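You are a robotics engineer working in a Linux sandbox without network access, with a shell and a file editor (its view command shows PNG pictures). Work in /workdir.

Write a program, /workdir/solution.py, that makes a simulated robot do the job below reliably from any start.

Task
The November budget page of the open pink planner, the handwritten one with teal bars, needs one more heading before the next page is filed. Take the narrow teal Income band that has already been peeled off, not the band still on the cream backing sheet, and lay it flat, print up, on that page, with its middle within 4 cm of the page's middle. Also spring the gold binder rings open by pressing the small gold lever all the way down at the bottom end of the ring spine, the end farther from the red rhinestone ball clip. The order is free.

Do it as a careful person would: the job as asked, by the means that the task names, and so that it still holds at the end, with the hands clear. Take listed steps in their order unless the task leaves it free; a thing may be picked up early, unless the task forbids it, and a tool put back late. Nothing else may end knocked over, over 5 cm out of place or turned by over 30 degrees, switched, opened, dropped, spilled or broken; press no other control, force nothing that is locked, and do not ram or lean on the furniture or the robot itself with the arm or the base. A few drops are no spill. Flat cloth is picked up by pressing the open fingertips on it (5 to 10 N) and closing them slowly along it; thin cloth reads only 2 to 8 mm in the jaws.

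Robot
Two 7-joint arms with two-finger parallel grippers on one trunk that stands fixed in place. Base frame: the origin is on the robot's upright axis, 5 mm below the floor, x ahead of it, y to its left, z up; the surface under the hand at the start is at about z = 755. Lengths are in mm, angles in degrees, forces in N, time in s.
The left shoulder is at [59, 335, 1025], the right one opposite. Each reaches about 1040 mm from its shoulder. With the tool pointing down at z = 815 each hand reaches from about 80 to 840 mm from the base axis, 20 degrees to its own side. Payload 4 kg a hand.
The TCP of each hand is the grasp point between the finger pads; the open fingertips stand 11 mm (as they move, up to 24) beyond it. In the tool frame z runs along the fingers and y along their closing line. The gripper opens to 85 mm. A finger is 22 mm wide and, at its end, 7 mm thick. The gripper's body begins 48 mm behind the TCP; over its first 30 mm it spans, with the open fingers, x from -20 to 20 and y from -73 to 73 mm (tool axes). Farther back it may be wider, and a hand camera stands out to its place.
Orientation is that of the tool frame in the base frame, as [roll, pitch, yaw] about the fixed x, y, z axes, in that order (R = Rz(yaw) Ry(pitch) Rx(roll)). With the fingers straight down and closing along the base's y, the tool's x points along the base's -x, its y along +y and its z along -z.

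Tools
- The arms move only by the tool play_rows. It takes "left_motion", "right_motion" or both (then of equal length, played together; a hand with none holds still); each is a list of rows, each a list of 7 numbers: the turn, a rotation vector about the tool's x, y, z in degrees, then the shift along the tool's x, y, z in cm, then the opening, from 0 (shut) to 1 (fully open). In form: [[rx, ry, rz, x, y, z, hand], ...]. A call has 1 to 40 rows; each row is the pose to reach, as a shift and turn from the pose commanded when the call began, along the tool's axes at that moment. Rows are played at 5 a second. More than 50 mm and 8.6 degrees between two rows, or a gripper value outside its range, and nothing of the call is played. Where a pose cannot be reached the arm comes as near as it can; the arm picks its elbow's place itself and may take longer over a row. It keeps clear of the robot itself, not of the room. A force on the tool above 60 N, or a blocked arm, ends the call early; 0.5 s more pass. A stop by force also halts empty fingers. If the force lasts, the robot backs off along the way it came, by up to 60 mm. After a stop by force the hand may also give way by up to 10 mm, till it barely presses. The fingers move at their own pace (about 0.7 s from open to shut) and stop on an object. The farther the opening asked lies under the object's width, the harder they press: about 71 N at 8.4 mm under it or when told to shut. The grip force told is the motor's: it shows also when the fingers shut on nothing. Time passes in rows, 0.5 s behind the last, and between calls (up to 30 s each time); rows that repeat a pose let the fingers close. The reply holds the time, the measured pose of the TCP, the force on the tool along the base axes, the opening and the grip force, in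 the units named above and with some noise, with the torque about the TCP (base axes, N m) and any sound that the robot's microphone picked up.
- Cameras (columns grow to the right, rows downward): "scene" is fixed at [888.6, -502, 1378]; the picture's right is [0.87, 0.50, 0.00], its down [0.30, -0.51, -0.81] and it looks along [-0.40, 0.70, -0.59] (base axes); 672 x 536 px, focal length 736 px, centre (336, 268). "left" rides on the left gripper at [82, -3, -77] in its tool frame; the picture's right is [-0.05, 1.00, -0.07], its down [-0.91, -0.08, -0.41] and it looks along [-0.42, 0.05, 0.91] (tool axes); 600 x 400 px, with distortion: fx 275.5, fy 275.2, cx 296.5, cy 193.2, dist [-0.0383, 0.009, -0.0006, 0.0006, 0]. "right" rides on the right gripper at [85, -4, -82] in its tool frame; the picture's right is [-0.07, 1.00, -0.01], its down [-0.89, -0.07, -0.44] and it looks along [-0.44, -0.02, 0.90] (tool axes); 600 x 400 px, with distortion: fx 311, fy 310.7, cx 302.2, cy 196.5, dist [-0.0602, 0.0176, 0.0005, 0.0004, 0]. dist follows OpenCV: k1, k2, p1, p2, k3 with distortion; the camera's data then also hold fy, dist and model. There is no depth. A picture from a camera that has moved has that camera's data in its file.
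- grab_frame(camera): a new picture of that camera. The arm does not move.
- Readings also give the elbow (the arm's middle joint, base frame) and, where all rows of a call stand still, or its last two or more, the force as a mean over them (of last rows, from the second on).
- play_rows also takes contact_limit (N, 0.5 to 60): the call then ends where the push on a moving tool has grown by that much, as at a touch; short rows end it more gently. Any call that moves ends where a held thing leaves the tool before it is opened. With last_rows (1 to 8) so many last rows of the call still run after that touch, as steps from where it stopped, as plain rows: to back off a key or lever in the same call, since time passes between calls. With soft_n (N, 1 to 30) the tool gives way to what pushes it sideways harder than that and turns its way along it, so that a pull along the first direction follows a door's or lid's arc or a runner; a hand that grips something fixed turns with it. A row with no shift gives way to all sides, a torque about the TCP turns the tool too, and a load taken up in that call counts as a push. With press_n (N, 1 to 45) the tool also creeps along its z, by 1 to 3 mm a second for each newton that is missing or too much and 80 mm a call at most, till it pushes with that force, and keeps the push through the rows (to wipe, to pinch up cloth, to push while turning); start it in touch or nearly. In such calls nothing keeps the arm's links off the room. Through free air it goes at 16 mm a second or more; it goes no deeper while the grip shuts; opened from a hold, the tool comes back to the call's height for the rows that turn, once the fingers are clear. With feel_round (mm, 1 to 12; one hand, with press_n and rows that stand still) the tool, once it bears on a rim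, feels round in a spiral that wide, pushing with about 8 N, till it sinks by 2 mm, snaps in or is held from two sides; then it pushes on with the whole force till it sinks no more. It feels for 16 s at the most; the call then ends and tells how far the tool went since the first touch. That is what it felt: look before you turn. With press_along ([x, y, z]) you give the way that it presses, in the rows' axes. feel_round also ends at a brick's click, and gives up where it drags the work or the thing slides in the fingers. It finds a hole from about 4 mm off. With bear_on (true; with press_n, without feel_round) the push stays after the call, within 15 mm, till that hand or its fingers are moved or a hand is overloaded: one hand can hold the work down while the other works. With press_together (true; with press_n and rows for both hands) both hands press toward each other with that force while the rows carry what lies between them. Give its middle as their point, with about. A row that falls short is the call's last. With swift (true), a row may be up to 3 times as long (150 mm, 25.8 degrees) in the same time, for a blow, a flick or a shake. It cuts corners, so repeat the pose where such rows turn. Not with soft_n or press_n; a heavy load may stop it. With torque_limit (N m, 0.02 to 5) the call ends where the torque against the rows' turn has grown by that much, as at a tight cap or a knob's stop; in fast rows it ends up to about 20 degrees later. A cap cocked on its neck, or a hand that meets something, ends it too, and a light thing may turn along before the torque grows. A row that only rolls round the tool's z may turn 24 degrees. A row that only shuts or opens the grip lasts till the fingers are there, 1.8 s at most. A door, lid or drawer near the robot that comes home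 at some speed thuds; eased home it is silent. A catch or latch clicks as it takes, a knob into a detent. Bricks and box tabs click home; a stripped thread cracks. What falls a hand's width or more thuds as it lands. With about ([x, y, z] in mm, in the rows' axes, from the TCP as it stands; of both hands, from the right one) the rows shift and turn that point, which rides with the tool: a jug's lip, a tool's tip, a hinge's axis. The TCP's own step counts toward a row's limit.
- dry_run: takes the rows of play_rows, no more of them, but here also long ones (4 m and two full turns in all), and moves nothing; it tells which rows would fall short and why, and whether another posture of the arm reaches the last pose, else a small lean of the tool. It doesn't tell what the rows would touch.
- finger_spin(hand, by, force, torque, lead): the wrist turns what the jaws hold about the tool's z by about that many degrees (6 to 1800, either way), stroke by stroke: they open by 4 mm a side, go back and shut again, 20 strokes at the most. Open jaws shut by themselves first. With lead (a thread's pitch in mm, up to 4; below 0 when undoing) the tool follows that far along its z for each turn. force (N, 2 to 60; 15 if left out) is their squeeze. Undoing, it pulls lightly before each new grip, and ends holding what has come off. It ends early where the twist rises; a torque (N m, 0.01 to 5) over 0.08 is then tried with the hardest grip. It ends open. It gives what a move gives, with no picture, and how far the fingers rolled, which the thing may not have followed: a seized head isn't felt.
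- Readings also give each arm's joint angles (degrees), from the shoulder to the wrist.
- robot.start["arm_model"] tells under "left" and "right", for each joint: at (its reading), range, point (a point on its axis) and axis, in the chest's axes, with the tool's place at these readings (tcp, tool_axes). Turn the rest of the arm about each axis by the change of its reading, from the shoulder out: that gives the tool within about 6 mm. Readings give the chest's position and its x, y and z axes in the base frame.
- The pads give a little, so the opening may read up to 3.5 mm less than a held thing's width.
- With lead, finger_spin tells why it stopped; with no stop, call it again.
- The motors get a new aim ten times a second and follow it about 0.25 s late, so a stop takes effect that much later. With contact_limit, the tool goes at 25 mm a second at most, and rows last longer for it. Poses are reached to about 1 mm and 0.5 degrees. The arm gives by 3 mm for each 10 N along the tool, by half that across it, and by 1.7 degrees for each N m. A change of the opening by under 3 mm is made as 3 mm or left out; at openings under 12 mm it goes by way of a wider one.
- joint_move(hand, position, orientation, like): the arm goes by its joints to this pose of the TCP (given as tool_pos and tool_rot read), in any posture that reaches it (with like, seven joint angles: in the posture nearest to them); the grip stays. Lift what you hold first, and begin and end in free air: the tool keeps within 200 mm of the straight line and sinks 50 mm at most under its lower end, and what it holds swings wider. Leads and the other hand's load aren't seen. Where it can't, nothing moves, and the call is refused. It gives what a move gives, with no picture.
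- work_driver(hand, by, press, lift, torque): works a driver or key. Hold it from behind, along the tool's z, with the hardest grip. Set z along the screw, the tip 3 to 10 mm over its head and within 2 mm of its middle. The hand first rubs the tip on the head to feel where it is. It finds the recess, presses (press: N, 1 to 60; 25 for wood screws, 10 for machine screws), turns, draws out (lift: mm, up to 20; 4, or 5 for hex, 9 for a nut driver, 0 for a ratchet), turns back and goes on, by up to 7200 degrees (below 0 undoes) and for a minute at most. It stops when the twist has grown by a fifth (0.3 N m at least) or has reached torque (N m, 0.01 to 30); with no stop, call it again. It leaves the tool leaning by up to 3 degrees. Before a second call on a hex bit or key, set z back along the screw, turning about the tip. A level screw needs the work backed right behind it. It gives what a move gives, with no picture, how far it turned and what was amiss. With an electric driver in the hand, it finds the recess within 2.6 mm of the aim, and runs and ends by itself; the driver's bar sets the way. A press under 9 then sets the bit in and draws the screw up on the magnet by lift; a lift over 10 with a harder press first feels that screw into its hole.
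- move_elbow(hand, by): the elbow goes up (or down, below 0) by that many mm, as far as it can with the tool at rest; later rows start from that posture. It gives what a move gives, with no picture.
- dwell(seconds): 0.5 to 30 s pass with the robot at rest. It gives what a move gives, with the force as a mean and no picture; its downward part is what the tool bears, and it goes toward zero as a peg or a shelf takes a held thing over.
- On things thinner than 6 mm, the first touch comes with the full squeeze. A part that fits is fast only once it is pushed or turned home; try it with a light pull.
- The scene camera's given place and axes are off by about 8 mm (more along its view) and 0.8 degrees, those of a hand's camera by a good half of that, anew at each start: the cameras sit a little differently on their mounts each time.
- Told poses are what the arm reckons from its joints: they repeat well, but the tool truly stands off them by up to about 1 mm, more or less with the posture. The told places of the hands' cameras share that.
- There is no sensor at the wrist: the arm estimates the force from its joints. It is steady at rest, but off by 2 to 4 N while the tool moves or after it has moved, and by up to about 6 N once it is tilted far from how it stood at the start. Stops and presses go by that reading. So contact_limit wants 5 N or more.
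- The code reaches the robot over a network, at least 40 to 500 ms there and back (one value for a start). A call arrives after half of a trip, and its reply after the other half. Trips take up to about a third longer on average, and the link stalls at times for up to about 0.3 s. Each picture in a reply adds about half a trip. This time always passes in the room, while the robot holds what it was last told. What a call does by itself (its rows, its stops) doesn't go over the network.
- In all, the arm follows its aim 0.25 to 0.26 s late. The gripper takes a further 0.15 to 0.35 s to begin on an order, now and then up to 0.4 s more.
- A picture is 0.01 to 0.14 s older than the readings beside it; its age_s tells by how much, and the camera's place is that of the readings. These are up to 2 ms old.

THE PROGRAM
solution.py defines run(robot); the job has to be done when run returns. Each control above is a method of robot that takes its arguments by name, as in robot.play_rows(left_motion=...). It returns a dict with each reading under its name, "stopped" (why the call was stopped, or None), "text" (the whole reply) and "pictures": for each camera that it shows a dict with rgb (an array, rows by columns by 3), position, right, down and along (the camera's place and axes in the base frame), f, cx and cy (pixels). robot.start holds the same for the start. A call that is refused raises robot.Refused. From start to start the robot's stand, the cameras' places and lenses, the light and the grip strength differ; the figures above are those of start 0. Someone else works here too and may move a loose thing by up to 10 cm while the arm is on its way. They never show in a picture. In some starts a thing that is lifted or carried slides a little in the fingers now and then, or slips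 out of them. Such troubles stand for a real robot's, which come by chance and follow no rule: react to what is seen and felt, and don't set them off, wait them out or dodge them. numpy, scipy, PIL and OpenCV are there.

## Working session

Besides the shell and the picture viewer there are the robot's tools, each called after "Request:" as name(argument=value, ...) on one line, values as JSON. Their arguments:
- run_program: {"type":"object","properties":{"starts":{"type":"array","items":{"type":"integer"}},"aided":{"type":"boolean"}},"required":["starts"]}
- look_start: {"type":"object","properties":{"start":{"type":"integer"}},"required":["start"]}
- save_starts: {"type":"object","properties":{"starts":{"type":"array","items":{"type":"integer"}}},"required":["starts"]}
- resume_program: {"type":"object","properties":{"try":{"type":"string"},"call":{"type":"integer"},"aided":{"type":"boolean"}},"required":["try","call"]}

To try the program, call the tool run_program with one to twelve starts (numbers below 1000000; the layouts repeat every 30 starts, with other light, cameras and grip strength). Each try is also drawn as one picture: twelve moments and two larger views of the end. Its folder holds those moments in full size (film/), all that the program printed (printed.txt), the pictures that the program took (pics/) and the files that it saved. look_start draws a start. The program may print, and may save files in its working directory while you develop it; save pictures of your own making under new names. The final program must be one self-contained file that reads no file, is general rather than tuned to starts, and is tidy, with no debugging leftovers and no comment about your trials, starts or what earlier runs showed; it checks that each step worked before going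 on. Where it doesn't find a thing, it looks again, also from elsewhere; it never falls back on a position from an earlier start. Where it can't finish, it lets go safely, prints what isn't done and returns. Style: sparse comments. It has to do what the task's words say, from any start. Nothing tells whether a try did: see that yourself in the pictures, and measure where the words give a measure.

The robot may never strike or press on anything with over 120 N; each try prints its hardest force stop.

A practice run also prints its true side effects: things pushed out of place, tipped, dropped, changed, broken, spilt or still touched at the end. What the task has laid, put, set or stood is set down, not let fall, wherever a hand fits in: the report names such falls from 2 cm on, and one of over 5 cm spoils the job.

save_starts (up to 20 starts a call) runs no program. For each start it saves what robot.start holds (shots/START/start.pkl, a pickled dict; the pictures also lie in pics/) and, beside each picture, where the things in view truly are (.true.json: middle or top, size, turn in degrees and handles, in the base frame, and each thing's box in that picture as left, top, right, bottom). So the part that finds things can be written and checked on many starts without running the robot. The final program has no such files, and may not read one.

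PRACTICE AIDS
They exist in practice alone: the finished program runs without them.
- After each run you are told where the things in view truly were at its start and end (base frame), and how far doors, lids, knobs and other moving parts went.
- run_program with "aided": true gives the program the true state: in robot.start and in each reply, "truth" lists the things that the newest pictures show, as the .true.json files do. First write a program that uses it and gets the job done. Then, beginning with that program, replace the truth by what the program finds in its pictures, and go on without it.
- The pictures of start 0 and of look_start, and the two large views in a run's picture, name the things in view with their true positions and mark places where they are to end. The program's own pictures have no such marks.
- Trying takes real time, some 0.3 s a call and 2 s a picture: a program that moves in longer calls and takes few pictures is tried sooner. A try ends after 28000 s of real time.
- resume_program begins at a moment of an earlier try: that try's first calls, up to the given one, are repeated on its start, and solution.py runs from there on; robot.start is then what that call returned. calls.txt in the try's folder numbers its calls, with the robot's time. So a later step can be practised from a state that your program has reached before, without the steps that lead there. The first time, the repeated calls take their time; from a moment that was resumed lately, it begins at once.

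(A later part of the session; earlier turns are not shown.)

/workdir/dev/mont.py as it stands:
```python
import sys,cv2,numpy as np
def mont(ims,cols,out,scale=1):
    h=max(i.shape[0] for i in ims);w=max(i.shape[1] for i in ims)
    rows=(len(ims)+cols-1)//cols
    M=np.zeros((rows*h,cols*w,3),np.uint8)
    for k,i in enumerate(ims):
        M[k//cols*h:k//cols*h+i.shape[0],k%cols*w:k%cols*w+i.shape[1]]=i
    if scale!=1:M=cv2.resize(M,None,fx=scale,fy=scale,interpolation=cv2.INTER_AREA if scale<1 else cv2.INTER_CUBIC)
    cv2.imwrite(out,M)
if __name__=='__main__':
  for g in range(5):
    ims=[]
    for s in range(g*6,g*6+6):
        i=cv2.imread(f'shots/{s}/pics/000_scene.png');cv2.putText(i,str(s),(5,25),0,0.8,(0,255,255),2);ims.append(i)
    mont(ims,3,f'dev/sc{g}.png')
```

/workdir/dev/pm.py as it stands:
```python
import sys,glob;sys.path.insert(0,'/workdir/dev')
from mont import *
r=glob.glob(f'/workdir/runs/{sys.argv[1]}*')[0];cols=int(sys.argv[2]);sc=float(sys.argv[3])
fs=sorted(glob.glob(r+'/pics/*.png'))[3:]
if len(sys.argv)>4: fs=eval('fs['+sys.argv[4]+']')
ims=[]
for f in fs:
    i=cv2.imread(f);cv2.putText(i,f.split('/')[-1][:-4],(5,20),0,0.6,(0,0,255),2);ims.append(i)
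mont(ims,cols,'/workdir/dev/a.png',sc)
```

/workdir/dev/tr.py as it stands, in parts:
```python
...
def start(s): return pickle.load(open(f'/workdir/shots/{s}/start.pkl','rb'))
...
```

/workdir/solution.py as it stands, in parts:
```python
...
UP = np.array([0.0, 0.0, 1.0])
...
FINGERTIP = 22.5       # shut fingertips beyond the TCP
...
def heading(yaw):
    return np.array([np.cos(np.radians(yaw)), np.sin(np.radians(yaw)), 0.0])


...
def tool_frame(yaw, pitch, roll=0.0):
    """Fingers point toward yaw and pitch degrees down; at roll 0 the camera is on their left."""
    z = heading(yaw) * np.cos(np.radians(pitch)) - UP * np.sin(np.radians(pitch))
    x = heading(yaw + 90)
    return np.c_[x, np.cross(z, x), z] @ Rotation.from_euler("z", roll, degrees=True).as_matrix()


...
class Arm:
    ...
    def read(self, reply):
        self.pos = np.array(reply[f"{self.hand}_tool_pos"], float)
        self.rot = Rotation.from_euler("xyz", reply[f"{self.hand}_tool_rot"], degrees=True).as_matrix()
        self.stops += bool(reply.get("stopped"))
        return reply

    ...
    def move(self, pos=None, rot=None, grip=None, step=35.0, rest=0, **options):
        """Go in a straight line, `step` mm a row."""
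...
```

Request:
resume_program(try="014_start678021", call=62, aided=true)

```text
start 678021: the program ran to its end; ended at 125 s after 14 calls; force stops 0; side effects: header band was dropped, not set down; picture: runs/019_start678021/film.png
truly, at the start (base frame, mm): header band sticker middle [533.0, 23.0, 844.0], turned -85.0 degrees; november page face top [828.0, 69.0, 770.0], turned -54.0 degrees; near ring lever middle [789.0, -63.0, 766.0], turned to 0.0 degrees (shut 0.0, open 27.0); zero key middle [602.0, 267.0, 769.0], slid to -0.0 (shut 0.0, open 2.0); double zero key middle [619.0, 250.0, 769.0], slid to -0.0 (shut 0.0, open 2.0); one key middle [618.0, 282.0, 769.0], slid to -0.0 (shut 0.0, open 2.0); point key middle [635.0, 233.0, 769.0], slid to -0.0 (shut 0.0, open 2.0); two key middle [634.0, 265.0, 769.0], slid to -0.0 (shut 0.0, open 2.0); equals key middle [651.0, 216.0, 769.0], slid to -0.0 (shut 0.0, open 2.0); four key middle [633.0, 297.0, 769.0], slid to -0.0 (shut 0.0, open 2.0); three key middle [650.0, 248.0, 769.0], slid to -0.0 (shut 0.0, open 2.0); five key middle [650.0, 280.0, 769.0], slid to -0.0 (shut 0.0, open 2.0); plus key middle [667.0, 231.0, 769.0], slid to -0.0 (shut 0.0, open 2.0); six key middle [666.0, 263.0, 769.0], slid to -0.0 (shut 0.0, open 2.0); seven key middle [649.0, 312.0, 769.0], slid to -0.0 (shut 0.0, open 2.0); eight key middle [665.0, 295.0, 769.0], slid to -0.0 (shut 0.0, open 2.0)
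truly, at the end (base frame, mm): header band sticker middle [768.0, 40.0, 770.0], turned -44.0 degrees; november page face top [828.0, 69.0, 770.0], turned -54.0 degrees; near ring lever middle [788.0, -63.0, 761.0], turned to 27.0 degrees (shut 0.0, open 27.0); november budget page middle [853.0, 31.0, 770.0], turned to -0.4 degrees (shut 0.0, open 180.0); november budget page edge middle [807.0, 90.0, 769.0], turned to 0.0 degrees (shut -50.0, open 50.0); october budget page edge middle [807.0, 90.0, 769.0], turned to -0.1 degrees (shut -50.0, open 50.0); filed pages middle [827.0, 72.0, 763.0], turned to -0.2 degrees (shut 0.0, open 178.0); binder rings middle [868.0, 14.0, 769.0], turned to 30.0 degrees (shut 0.0, open 30.0); planner front cover middle [810.0, 97.0, 756.0], turned to -0.0 degrees (shut 90.0, open 0.0); ring halves middle [885.0, -9.0, 769.0], turned to 30.0 degrees (shut 0.0, open 30.0); planner spine middle [876.0, 5.0, 758.0], turned to -0.0 degrees (shut 0.0, open 90.0); leaf sticker strip middle [861.0, -83.0, 771.0], turned -44.0 degrees; lined page middle [899.0, -29.0, 770.0], turned to -0.4 degrees (shut 0.0, open 180.0); leaf strip first bend middle [880.0, -101.0, 773.0], turned to 15.3 degrees (shut -100.0, open 150.0); plus key middle [667.0, 231.0, 769.0], slid to -0.0 (shut 0.0, open 2.0); equals key middle [651.0, 216.0, 769.0], slid to -0.0 (shut 0.0, open 2.0)
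truly, parts that move: near ring lever turns from 0 (shut) to 27 (open) degrees: 0 at the start, 0 to 27 on the way, 27 at the end; zero key slides from 0 (shut) to 2 (open) mm: -0 at the start, -0 to -0 on the way, -0 at the end; double zero key slides from 0 (shut) to 2 (open) mm: -0 at the start, -0 to -0 on the way, -0 at the end; one key slides from 0 (shut) to 2 (open) mm: -0 at the start, -0 to -0 on the way, -0 at the end; point key slides from 0 (shut) to 2 (open) mm: -0 at the start, -0 to -0 on the way, -0 at the end; two key slides from 0 (shut) to 2 (open) mm: -0 at the start, -0 to -0 on the way, -0 at the end; equals key slides from 0 (shut) to 2 (open) mm: -0 at the start, -0 to -0 on the way, -0 at the end; four key slides from 0 (shut) to 2 (open) mm: -0 at the start, -0 to -0 on the way, -0 at the end
stopped in row 16 (right hand): the force on the tool changed by as much as was asked; the commanded pose now lies on the row's line, as far along as the tool got [768.4  40.2 769.9] [-0.3, -0.3, 0.8]
None [767.3  40.  769.7] [-0.2, 0.0, 2.9]
[([768.0, 40.0, 770.0], -44.0, 0), ([828.0, 69.0, 770.0], -54.0)]
[] [786.9  49.8 769.5] [-2.6, 0.1, 3.0]
[([768.0, 40.0, 770.0], -44.0, 0), ([828.0, 69.0, 770.0], -54.0)]
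[] [807.1  60.2 769.5] [-1.1, 0.1, 3.2]
[([768.0, 40.0, 770.0], -44.0, 0), ([828.0, 69.0, 770.0], -54.0)]
[] [827.5  69.9 769.4] [-0.8, 1.6, 3.1]
[([768.0, 40.0, 770.0], -44.0, 0), ([828.0, 69.0, 770.0], -54.0)]
[([768.0, 40.0, 770.0], -44.0, 0), ([828.0, 69.0, 770.0], -54.0)]
```

```bash
cd /workdir && ls runs/019*/pics; python3 dev/pm.py 019 3 1.0 ':'; grep -n "stick\|glue" -r runs/0*/printed.txt | head
```

```text
085_right.json
085_right.png
087_right.json
087_right.png
090_right.json
090_right.png
092_right.json
092_right.png
095_left.json
095_left.png
runs/004_start0/printed.txt:1:[{'name': 'header band sticker', 'centre': [420.0, 87.0, 851.0], 'size': [124.0, 8.0, 0.0], 'yaw': -88.0, 'tilt': 0, 'foot_top_z': [850.0, 851.0]}, {'name': 'november page face', 'top': [717.0, 118.0, 770.0], 'size': [132.0, 200.0], 'yaw': -57.0}, {'name': 'near ring lever', 'centre': [670.0, -11.0,
runs/017_start678021/printed.txt:1:[{'name': 'header band sticker', 'centre': [768.0, 40.0, 770.0], 'size': [124.0, 8.0, 0.0], 'yaw': -44.0, 'tilt': 0, 'foot_top_z': [769.0, 770.0]}]
runs/017_start678021/printed.txt:28:[{'name': 'header band sticker', 'centre': [768.0, 40.0, 770.0], 'size': [124.0, 8.0, 0.0], 'yaw': -44.0, 'tilt': 0, 'foot_top_z': [769.0, 770.0]}, {'name': 'november page face', 'top': [828.0, 69.0, 770.0], 'size': [132.0, 200.0], 'yaw': -54.0}, {'name': 'header band sticker', 'centre': [638.0, -139.0, 755.0], 'size': [124.0, 8.0, 0.0], 'yaw': -81.0, 'tilt': 0, 'foot_top_z': [755.0, 755.0]}]
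```

View /workdir/dev/a.png

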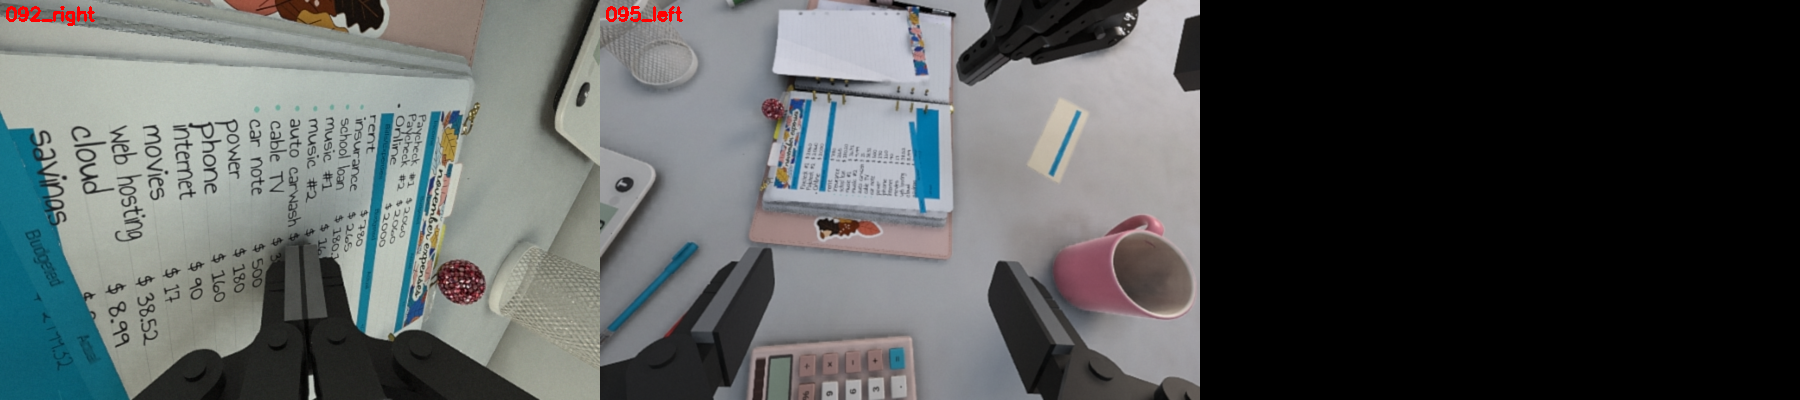

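```bash
cd /workdir && sed -i 's/\[3:\]$//; s/^if len(sys.argv)>4/fs=[f for f in fs if not f.split("\/")[-1].startswith("000")]\nif len(sys.argv)>4/' dev/pm.py && cat dev/pm.py && python3 dev/pm.py 019 2 1.5 ':2'
```

```text
import sys,glob;sys.path.insert(0,'/workdir/dev')
from mont import *
r=glob.glob(f'/workdir/runs/{sys.argv[1]}*')[0];cols=int(sys.argv[2]);sc=float(sys.argv[3])
fs=sorted(glob.glob(r+'/pics/*.png'))
fs=[f for f in fs if not f.split("/")[-1].startswith("000")]
if len(sys.argv)>4: fs=eval('fs['+sys.argv[4]+']')
ims=[]
for f in fs:
    i=cv2.imread(f);cv2.putText(i,f.split('/')[-1][:-4],(5,20),0,0.6,(0,0,255),2);ims.append(i)
mont(ims,cols,'/workdir/dev/a.png',sc)
```

View /workdir/dev/a.png

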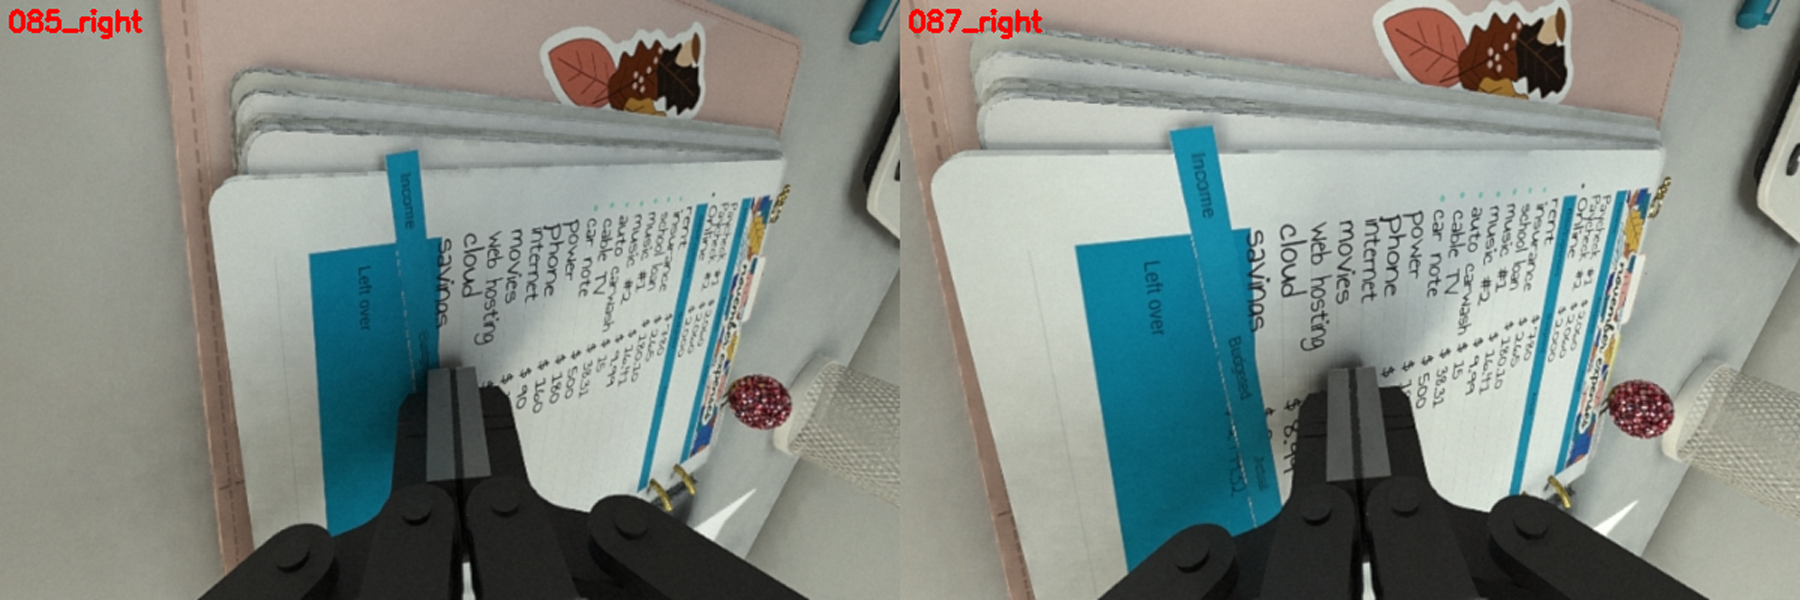

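```bash
cd /workdir && tail -5 runs/013_start510000/calls.txt; cat > dev/x1.py <<'E'

np.set_printoptions(precision=1,suppress=True)
def B(d): return [(t["centre"],t["yaw"],t["tilt"]) for t in d["truth"] if "band" in t["name"] and t["centre"][2]>762]+[(t["top"],t["yaw"]) for t in d["truth"] if "face" in t["name"]]
def run(robot):
    class A(Arm):
        def __init__(s,robot,hand):
            s.robot,s.hand=robot,hand; s.mount=np.zeros(6); s.stops=0; s.read(robot.start); s.grip=min(robot.start[f"{hand}_grip_width"]/85,1)
    arm=A(robot,"left")
    F="left_contact_force"
    b=B(robot.grab_frame(camera="scene"));print(b)
    for pitch,roll,n,dirn in [(90,0,3,90),(90,0,8,-90),(90,90,5,90),(80,0,2,180)]:
        c=np.array(b[0][0]);yaw=b[0][1]
        rot=tool_frame(yaw+90,pitch,roll+ (180 if roll==0 else 0))
        tip=np.array([0,0 if pitch==90 else 5,FINGERTIP])
        arm.move(c-rot@tip+40*UP,rot,grip=0)
        arm.move(c-rot@tip+6*UP,rot,step=8)
        d=arm.move(c-rot@tip-8*UP,rot,step=0.8,contact_limit=5); print(pitch,roll,n,bool(d["stopped"]),arm.pos+arm.rot@tip,d[F])
        d=arm.move(press_n=n,press_along=(arm.rot.T@-UP).tolist(),rest=5)
        d=arm.move(arm.pos+15*heading(yaw+dirn),step=1.5,press_n=n,press_along=(arm.rot.T@-UP).tolist()); print([l for l in d["text"].split("\n") if "reach" in l],arm.pos+arm.rot@tip,d[F])
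        arm.move(arm.pos+[0,0,40],step=5)
        b=B(robot.grab_frame(camera="left"));print(b)
E
cat dev/final_v1.py dev/x1.py > solution.py
```

```text
54 108.8 s grab_frame
55 109.9 s play_rows
56 111.8 s play_rows
57 113.2 s play_rows
58 116.7 s play_rows
```

Request:
resume_program(try="013_start510000", call=58, aided=true)

```text
start 510000: the program ran to its end; ended at 177 s after 29 calls; force stops 0; side effects: none; picture: runs/020_start510000/film.png
truly, at the start (base frame, mm): header band sticker middle [420.0, 87.0, 851.0], turned -88.0 degrees; november page face top [717.0, 117.0, 770.0], turned -57.0 degrees; near ring lever middle [670.0, -12.0, 766.0], turned to 0.0 degrees (shut 0.0, open 27.0); point key middle [543.0, 369.0, 770.0], slid to -0.0 (shut 0.0, open 2.0); equals key middle [552.0, 348.0, 770.0], slid to -0.0 (shut 0.0, open 2.0); header band sticker middle [516.0, -80.0, 755.0], turned -84.0 degrees; header backing sheet middle [526.0, -80.0, 755.0], turned -84.0 degrees; double zero key middle [535.0, 391.0, 770.0], slid to -0.0 (shut 0.0, open 2.0); three key middle [563.0, 377.0, 770.0], slid to -0.0 (shut 0.0, open 2.0); plus key middle [572.0, 356.0, 770.0], slid to -0.0 (shut 0.0, open 2.0); two key middle [555.0, 399.0, 770.0], slid to -0.0 (shut 0.0, open 2.0); zero key middle [526.0, 413.0, 770.0], slid to -0.0 (shut 0.0, open 2.0); six key middle [583.0, 385.0, 770.0], slid to -0.0 (shut 0.0, open 2.0); minus key middle [592.0, 364.0, 770.0], slid to -0.0 (shut 0.0, open 2.0); one key middle [546.0, 421.0, 770.0], slid to -0.0 (shut 0.0, open 2.0); five key middle [575.0, 407.0, 770.0], slid to -0.0 (shut 0.0, open 2.0)
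truly, at the end (base frame, mm): header band sticker middle [727.0, 130.0, 770.0], turned -59.0 degrees; november page face top [717.0, 117.0, 770.0], turned -57.0 degrees; november budget page edge middle [697.0, 140.0, 770.0], turned to 0.1 degrees (shut -50.0, open 50.0); october budget page edge middle [697.0, 140.0, 769.0], turned to 0.5 degrees (shut -50.0, open 50.0); filed pages middle [715.0, 121.0, 764.0], turned to -0.2 degrees (shut 0.0, open 178.0); planner front cover middle [700.0, 146.0, 757.0], turned to -0.0 degrees (shut 90.0, open 0.0); november budget page middle [740.0, 78.0, 770.0], turned to -0.4 degrees (shut 0.0, open 180.0); october budget page middle [740.0, 79.0, 769.0], turned to -0.6 degrees (shut 0.0, open 180.0); binder rings middle [754.0, 60.0, 769.0], turned to 30.0 degrees (shut 0.0, open 30.0); oak leaf sticker middle [674.0, 206.0, 759.0], turned -57.0 degrees; charm paper clip middle [770.0, 218.0, 768.0], turned -88.0 degrees; planner spine middle [761.0, 51.0, 758.0], turned to -0.0 degrees (shut 0.0, open 90.0); rhinestone paper clip middle [828.0, 136.0, 781.0], turned -88.0 degrees; ring halves middle [769.0, 37.0, 769.0], turned to 30.0 degrees (shut 0.0, open 30.0); corner bend of the punched page middle [844.0, 76.0, 780.0], turned to 8.4 degrees (shut -120.0, open 120.0); lined page middle [782.0, 16.0, 770.0], turned to -0.4 degrees (shut 0.0, open 180.0)
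truly, parts that move: near ring lever turns from 0 (shut) to 27 (open) degrees: 0 at the start, 0 to 27 on the way, 27 at the end; point key slides from 0 (shut) to 2 (open) mm: -0 at the start, -0 to -0 on the way, -0 at the end; equals key slides from 0 (shut) to 2 (open) mm: -0 at the start, -0 to -0 on the way, -0 at the end; double zero key slides from 0 (shut) to 2 (open) mm: -0 at the start, -0 to -0 on the way, -0 at the end; three key slides from 0 (shut) to 2 (open) mm: -0 at the start, -0 to -0 on the way, -0 at the end; plus key slides from 0 (shut) to 2 (open) mm: -0 at the start, -0 to -0 on the way, -0 at the end; two key slides from 0 (shut) to 2 (open) mm: -0 at the start, -0 to -0 on the way, -0 at the end; zero key slides from 0 (shut) to 2 (open) mm: -0 at the start, -0 to -0 on the way, -0 at the end
[([719.0, 120.0, 770.0], -60.0, 0), ([717.0, 117.0, 770.0], -57.0)]
90 0 3 True [719.1 120.5 772.2] [0.0, -0.6, 2.1]
[] [731.8 127.6 771.8] [-2.1, -0.8, 3.2]
[([726.0, 125.0, 770.0], -60.0, 0), ([717.0, 117.0, 770.0], -57.0)]
90 0 8 True [726.2 125.  772.1] [0.5, -0.4, 2.7]
[] [717.2 119.8 771.4] [4.8, 1.0, 7.9]
[([726.0, 125.0, 770.0], -60.0, 0), ([717.0, 117.0, 770.0], -57.0)]
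90 90 5 True [726.6 124.7 771.6] [0.3, -1.2, 1.6]
[] [739.1 130.1 771.9] [-3.2, -1.4, 5.5]
[([730.0, 126.0, 770.0], -60.0, 0), ([717.0, 117.0, 770.0], -57.0)]
80 0 2 True [730.3 127.3 771.5] [0.4, 0.6, 2.7]
[] [722.6 140.5 771.4] [-0.1, -2.1, 2.4]
[([727.0, 130.0, 770.0], -59.0, 0), ([717.0, 117.0, 770.0], -57.0)]
```

```bash
cd /workdir && cat > dev/x0.py <<'E'

np.set_printoptions(precision=1,suppress=True)
def B(d,zmin=0): return [(t["centre"],t["yaw"],t["tilt"]) for t in d["truth"] if "band" in t["name"] and t["centre"][2]>zmin]
class A(Arm):
    def __init__(s,robot,hand):
        s.robot,s.hand=robot,hand; s.mount=np.zeros(6); s.stops=0; s.read(robot.start); s.grip=min(robot.start[f"{hand}_grip_width"]/85,1)
def reach(d): return [l[:60] for l in d["text"].split("\n") if "reach" in l]
E
cat > dev/x1.py <<'E'
def run(robot):
    arm=A(robot,"left")
    F="left_contact_force"
    b=B(robot.grab_frame(camera="scene"),762);print(b)
    home=np.array(b[0][0])
    # pitch, roll, grip, force, start offset, step
    for pitch,roll,grip,n,off,step in [(90,0,0,1,0,1.5),(90,0,0,2,0,1.5),(90,0,0,2,0,5),(90,0,0,None,0,1.5),(90,0,0,2,15,1.5),(90,0,0,5,15,1.5),(90,90,0,3,20,1.5),(90,90,.6,2,0,1.5),(90,90,.6,5,0,1.5),(90,90,.6,4,20,1.5),(65,0,0,3,14,1.5),(65,0,0,3,14,1.5)]:
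        c=np.array(b[0][0]);yaw=b[0][1]
        way=heading(yaw+90); way=way if way@(home-c)>=0 else -way
        rot=tool_frame(yaw+90,pitch,roll+ (180 if roll==0 else 0))
        tip=np.array([0,0 if pitch==90 else 6,FINGERTIP])
        s=c-off*way-rot@tip
        arm.move(s+40*UP,rot,grip=grip)
        arm.move(s+6*UP,rot,step=8)
        d=arm.move(s-12*UP,rot,step=0.8,contact_limit=5); p0=arm.pos.copy(); f0=d[F]
        o=dict(press_n=n,press_along=(arm.rot.T@-UP).tolist()) if n else {}
        d=arm.move(rest=4,**o)
        d=arm.move(arm.pos+(20+off)*way,step=step,**o); p1=arm.pos.copy()
        arm.move(arm.pos+[0,0,40],step=5)
        b=B(robot.grab_frame(camera="left"),762)
        print(pitch,roll,grip,n,off,step,'way',round(way@heading(yaw+90)),'z',p0[2],p1[2],f0[2],d[F],'tool',round((p1-p0)@way),'band',round((b[0][0]-c)@way),b[0][1]-yaw,b[0][2],reach(d))
E
cat dev/final_v1.py dev/x0.py dev/x1.py > solution.py
```

```text
(no output)
```

Request:
resume_program(try="013_start510000", call=58, aided=true)

```text
start 510000: the program ran to its end; ended at 304 s after 85 calls; force stops 0; side effects: none; picture: runs/021_start510000/film.png
truly, at the start (base frame, mm): header band sticker middle [420.0, 87.0, 851.0], turned -88.0 degrees; november page face top [717.0, 117.0, 770.0], turned -57.0 degrees; near ring lever middle [670.0, -12.0, 766.0], turned to 0.0 degrees (shut 0.0, open 27.0); point key middle [543.0, 369.0, 770.0], slid to -0.0 (shut 0.0, open 2.0); equals key middle [552.0, 348.0, 770.0], slid to -0.0 (shut 0.0, open 2.0); header band sticker middle [516.0, -80.0, 755.0], turned -84.0 degrees; header backing sheet middle [526.0, -80.0, 755.0], turned -84.0 degrees; double zero key middle [535.0, 391.0, 770.0], slid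 to -0.0 (shut 0.0, open 2.0); three key middle [563.0, 377.0, 770.0], slid to -0.0 (shut 0.0, open 2.0); plus key middle [572.0, 356.0, 770.0], slid to -0.0 (shut 0.0, open 2.0); two key middle [555.0, 399.0, 770.0], slid to -0.0 (shut 0.0, open 2.0); zero key middle [526.0, 413.0, 770.0], slid to -0.0 (shut 0.0, open 2.0); six key middle [583.0, 385.0, 770.0], slid to -0.0 (shut 0.0, open 2.0); minus key middle [592.0, 364.0, 770.0], slid to -0.0 (shut 0.0, open 2.0); one key middle [546.0, 421.0, 770.0], slid to -0.0 (shut 0.0, open 2.0); five key middle [575.0, 407.0, 770.0], slid to -0.0 (shut 0.0, open 2.0)
truly, at the end (base frame, mm): header band sticker middle [718.0, 120.0, 770.0], turned -60.0 degrees; november page face top [717.0, 117.0, 770.0], turned -57.0 degrees; november budget page edge middle [697.0, 140.0, 769.0], turned to 0.6 degrees (shut -50.0, open 50.0); october budget page edge middle [697.0, 140.0, 769.0], turned to 0.4 degrees (shut -50.0, open 50.0); filed pages middle [715.0, 121.0, 764.0], turned to -0.2 degrees (shut 0.0, open 178.0); november budget page middle [740.0, 78.0, 770.0], turned to -0.7 degrees (shut 0.0, open 180.0); october budget page middle [740.0, 79.0, 769.0], turned to -0.6 degrees (shut 0.0, open 180.0); planner front cover middle [700.0, 146.0, 757.0], turned to -0.0 degrees (shut 90.0, open 0.0); binder rings middle [754.0, 60.0, 769.0], turned to 30.0 degrees (shut 0.0, open 30.0); planner spine middle [761.0, 51.0, 758.0], turned to -0.0 degrees (shut 0.0, open 90.0); ring halves middle [769.0, 37.0, 769.0], turned to 30.0 degrees (shut 0.0, open 30.0); oak leaf sticker middle [674.0, 206.0, 759.0], turned -57.0 degrees; lined page middle [782.0, 16.0, 770.0], turned to -0.4 degrees (shut 0.0, open 180.0); charm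 paper clip middle [770.0, 218.0, 768.0], turned -88.0 degrees; rhinestone paper clip middle [828.0, 136.0, 781.0], turned -88.0 degrees; corner bend of the punched page middle [844.0, 76.0, 780.0], turned to 8.3 degrees (shut -120.0, open 120.0)
truly, parts that move: near ring lever turns from 0 (shut) to 27 (open) degrees: 0 at the start, 0 to 27 on the way, 27 at the end; point key slides from 0 (shut) to 2 (open) mm: -0 at the start, -0 to -0 on the way, -0 at the end; equals key slides from 0 (shut) to 2 (open) mm: -0 at the start, -0 to -0 on the way, -0 at the end; double zero key slides from 0 (shut) to 2 (open) mm: -0 at the start, -0 to -0 on the way, -0 at the end; three key slides from 0 (shut) to 2 (open) mm: -0 at the start, -0 to -0 on the way, -0 at the end; plus key slides from 0 (shut) to 2 (open) mm: -0 at the start, -0 to -0 on the way, -0 at the end; two key slides from 0 (shut) to 2 (open) mm: -0 at the start, -0 to -0 on the way, -0 at the end; zero key slides from 0 (shut) to 2 (open) mm: -0 at the start, -0 to -0 on the way, -0 at the end
[([719.0, 120.0, 770.0], -60.0, 0)]
90 0 0 1 0 1.5 way 1 z 794.6 794.2 2.7 [-1.6, -0.6, 1.0] tool 20 band 0 0.0 0 []
90 0 0 2 0 1.5 way 1 z 794.5 794.5 2.3 [-1.7, -1.0, 2.0] tool 20 band 13 0.0 0 []
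90 0 0 2 0 5 way -1 z 794.2 794.5 2.0 [-0.1, -0.9, 0.6] tool 20 band 17 -1.0 0 []
90 0 0 None 0 1.5 way 1 z 794.3 794.0 2.3 [-0.8, -0.4, 1.7] tool 20 band 4 0.0 0 []
90 0 0 2 15 1.5 way 1 z 794.0 793.8 2.0 [-0.9, -0.4, 1.8] tool 35 band 11 0.0 0 []
90 0 0 5 15 1.5 way -1 z 794.0 793.8 2.2 [-0.1, 2.2, 5.0] tool 32 band 8 0.0 0 []
90 90 0 3 20 1.5 way -1 z 794.0 793.8 2.7 [-0.3, -0.5, 4.4] tool 39 band 35 0.0 0 []
90 90 0.6 2 0 1.5 way 1 z 791.4 791.0 1.7 [-2.0, -1.9, 3.5] tool 19 band 5 0.0 0 []
90 90 0.6 5 0 1.5 way 1 z 791.1 790.7 1.7 [-2.7, -1.2, 4.6] tool 19 band 3 0.0 0 []
90 90 0.6 4 20 1.5 way 1 z 790.8 790.8 2.8 [-0.9, -1.2, 3.9] tool 40 band 34 0.0 0 []
65 0 0 3 14 1.5 way -1 z 793.2 793.4 2.9 [-1.0, 0.5, 2.7] tool 34 band 7 0.0 0 []
65 0 0 3 14 1.5 way -1 z 793.2 793.5 3.3 [-0.1, 0.4, 2.3] tool 35 band 4 1.0 0 []
```

```bash
cd /workdir && cat > dev/x1.py <<'E'
def run(robot):
    right=A(robot,"right"); arm=A(robot,"left")
    right.move(np.array([560,-300,1000.]),tool_frame(0,70))
    F="left_contact_force"
    b=B(robot.grab_frame(camera="scene"),762);print(b)
    for pitch,roll,grip,n,off,step in [(55,0,0,2.5,20,2)]*3:
        c=np.array(b[0][0]);yaw=b[0][1]
        way=heading(yaw+90)
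        rot=tool_frame(yaw,pitch,roll)
        tip=np.array([0,-6,FINGERTIP])
        s=c-off*way-rot@tip
        arm.move(s+40*UP,rot,grip=grip)
        arm.move(s+6*UP,rot,step=8)
        d=arm.move(s-12*UP,rot,step=0.8,contact_limit=5); p0=arm.pos.copy(); f0=d[F]
        o=dict(press_n=n,press_along=(arm.rot.T@-UP).tolist()) if n else {}
        d=arm.move(rest=4,**o)
        d=arm.move(arm.pos+(5+off)*way,step=step,**o); p1=arm.pos.copy()
        arm.move(arm.pos+[0,0,40]-3*way,step=5)
        b=B(robot.grab_frame(camera="left"),762)
        print(pitch,roll,grip,n,off,step,'z',p0[2],p1[2],f0[2],d[F],'tool',round((p1-p0)@way),'band',round((b[0][0]-c)@way),b[0][1]-yaw,b[0][2],reach(d))
    arm.move(arm.pos+[-60,60,100])
E
cat dev/final_v1.py dev/x0.py dev/x1.py > solution.py
```

```text
(no output)
```

Request:
resume_program(try="014_start678021", call=62, aided=true)

```text
start 678021: the program ran to its end; ended at 153 s after 24 calls; force stops 0; side effects: none; picture: runs/022_start678021/film.png
truly, at the start (base frame, mm): header band sticker middle [533.0, 23.0, 844.0], turned -85.0 degrees; november page face top [828.0, 69.0, 770.0], turned -54.0 degrees; near ring lever middle [789.0, -63.0, 766.0], turned to 0.0 degrees (shut 0.0, open 27.0); zero key middle [602.0, 267.0, 769.0], slid to -0.0 (shut 0.0, open 2.0); double zero key middle [619.0, 250.0, 769.0], slid to -0.0 (shut 0.0, open 2.0); one key middle [618.0, 282.0, 769.0], slid to -0.0 (shut 0.0, open 2.0); point key middle [635.0, 233.0, 769.0], slid to -0.0 (shut 0.0, open 2.0); two key middle [634.0, 265.0, 769.0], slid to -0.0 (shut 0.0, open 2.0); equals key middle [651.0, 216.0, 769.0], slid to -0.0 (shut 0.0, open 2.0); four key middle [633.0, 297.0, 769.0],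 slid to -0.0 (shut 0.0, open 2.0); three key middle [650.0, 248.0, 769.0], slid to -0.0 (shut 0.0, open 2.0); five key middle [650.0, 280.0, 769.0], slid to -0.0 (shut 0.0, open 2.0); plus key middle [667.0, 231.0, 769.0], slid to -0.0 (shut 0.0, open 2.0); six key middle [666.0, 263.0, 769.0], slid to -0.0 (shut 0.0, open 2.0); seven key middle [649.0, 312.0, 769.0], slid to -0.0 (shut 0.0, open 2.0); eight key middle [665.0, 295.0, 769.0], slid to -0.0 (shut 0.0, open 2.0)
truly, at the end (base frame, mm): header band sticker middle [803.0, 83.0, 770.0], turned -33.0 degrees; november page face top [828.0, 69.0, 770.0], turned -54.0 degrees; near ring lever middle [788.0, -63.0, 761.0], turned to 27.0 degrees (shut 0.0, open 27.0); oak leaf sticker middle [781.0, 155.0, 758.0], turned -54.0 degrees; november budget page edge middle [807.0, 90.0, 769.0], turned to 0.0 degrees (shut -50.0, open 50.0); october budget page edge middle [807.0, 90.0, 769.0], turned to -0.1 degrees (shut -50.0, open 50.0); planner front cover middle [810.0, 97.0, 756.0], turned to -0.0 degrees (shut 90.0, open 0.0); plus key middle [667.0, 231.0, 769.0], slid to -0.0 (shut 0.0, open 2.0); minus key middle [682.0, 246.0, 769.0], slid to -0.0 (shut 0.0, open 2.0); filed pages middle [827.0, 72.0, 763.0], turned to -0.2 degrees (shut 0.0, open 178.0); times key middle [698.0, 261.0, 769.0], slid to -0.0 (shut 0.0, open 2.0); three key middle [650.0, 248.0, 769.0], slid to -0.0 (shut 0.0, open 2.0); divide key middle [713.0, 276.0, 769.0], slid to -0.0 (shut 0.0, open 2.0); six key middle [666.0, 263.0, 769.0], slid to -0.0 (shut 0.0, open 2.0); nine key middle [682.0, 278.0, 769.0], slid to -0.0 (shut 0.0, open 2.0); percent key middle [697.0, 293.0, 769.0], slid to -0.0 (shut 0.0, open 2.0)
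truly, parts that move: near ring lever turns from 0 (shut) to 27 (open) degrees: 0 at the start, 0 to 27 on the way, 27 at the end; zero key slides from 0 (shut) to 2 (open) mm: -0 at the start, -0 to -0 on the way, -0 at the end; double zero key slides from 0 (shut) to 2 (open) mm: -0 at the start, -0 to -0 on the way, -0 at the end; one key slides from 0 (shut) to 2 (open) mm: -0 at the start, -0 to -0 on the way, -0 at the end; point key slides from 0 (shut) to 2 (open) mm: -0 at the start, -0 to -0 on the way, -0 at the end; two key slides from 0 (shut) to 2 (open) mm: -0 at the start, -0 to -0 on the way, -0 at the end; equals key slides from 0 (shut) to 2 (open) mm: -0 at the start, -0 to -0 on the way, -0 at the end; four key slides from 0 (shut) to 2 (open) mm: -0 at the start, -0 to -0 on the way, -0 at the end
[([768.0, 40.0, 770.0], -44.0, 0)]
55 0 0 2.5 20 2 z 791.0 790.4 2.8 [-0.6, -1.1, 2.4] tool 25 band 20 4.0 0 []
55 0 0 2.5 20 2 z 790.8 790.5 2.4 [-1.7, -0.3, 4.0] tool 25 band 19 1.0 0 []
55 0 0 2.5 20 2 z 790.6 791.1 2.9 [0.2, -0.7, 2.2] tool 25 band 16 6.0 0 []
```

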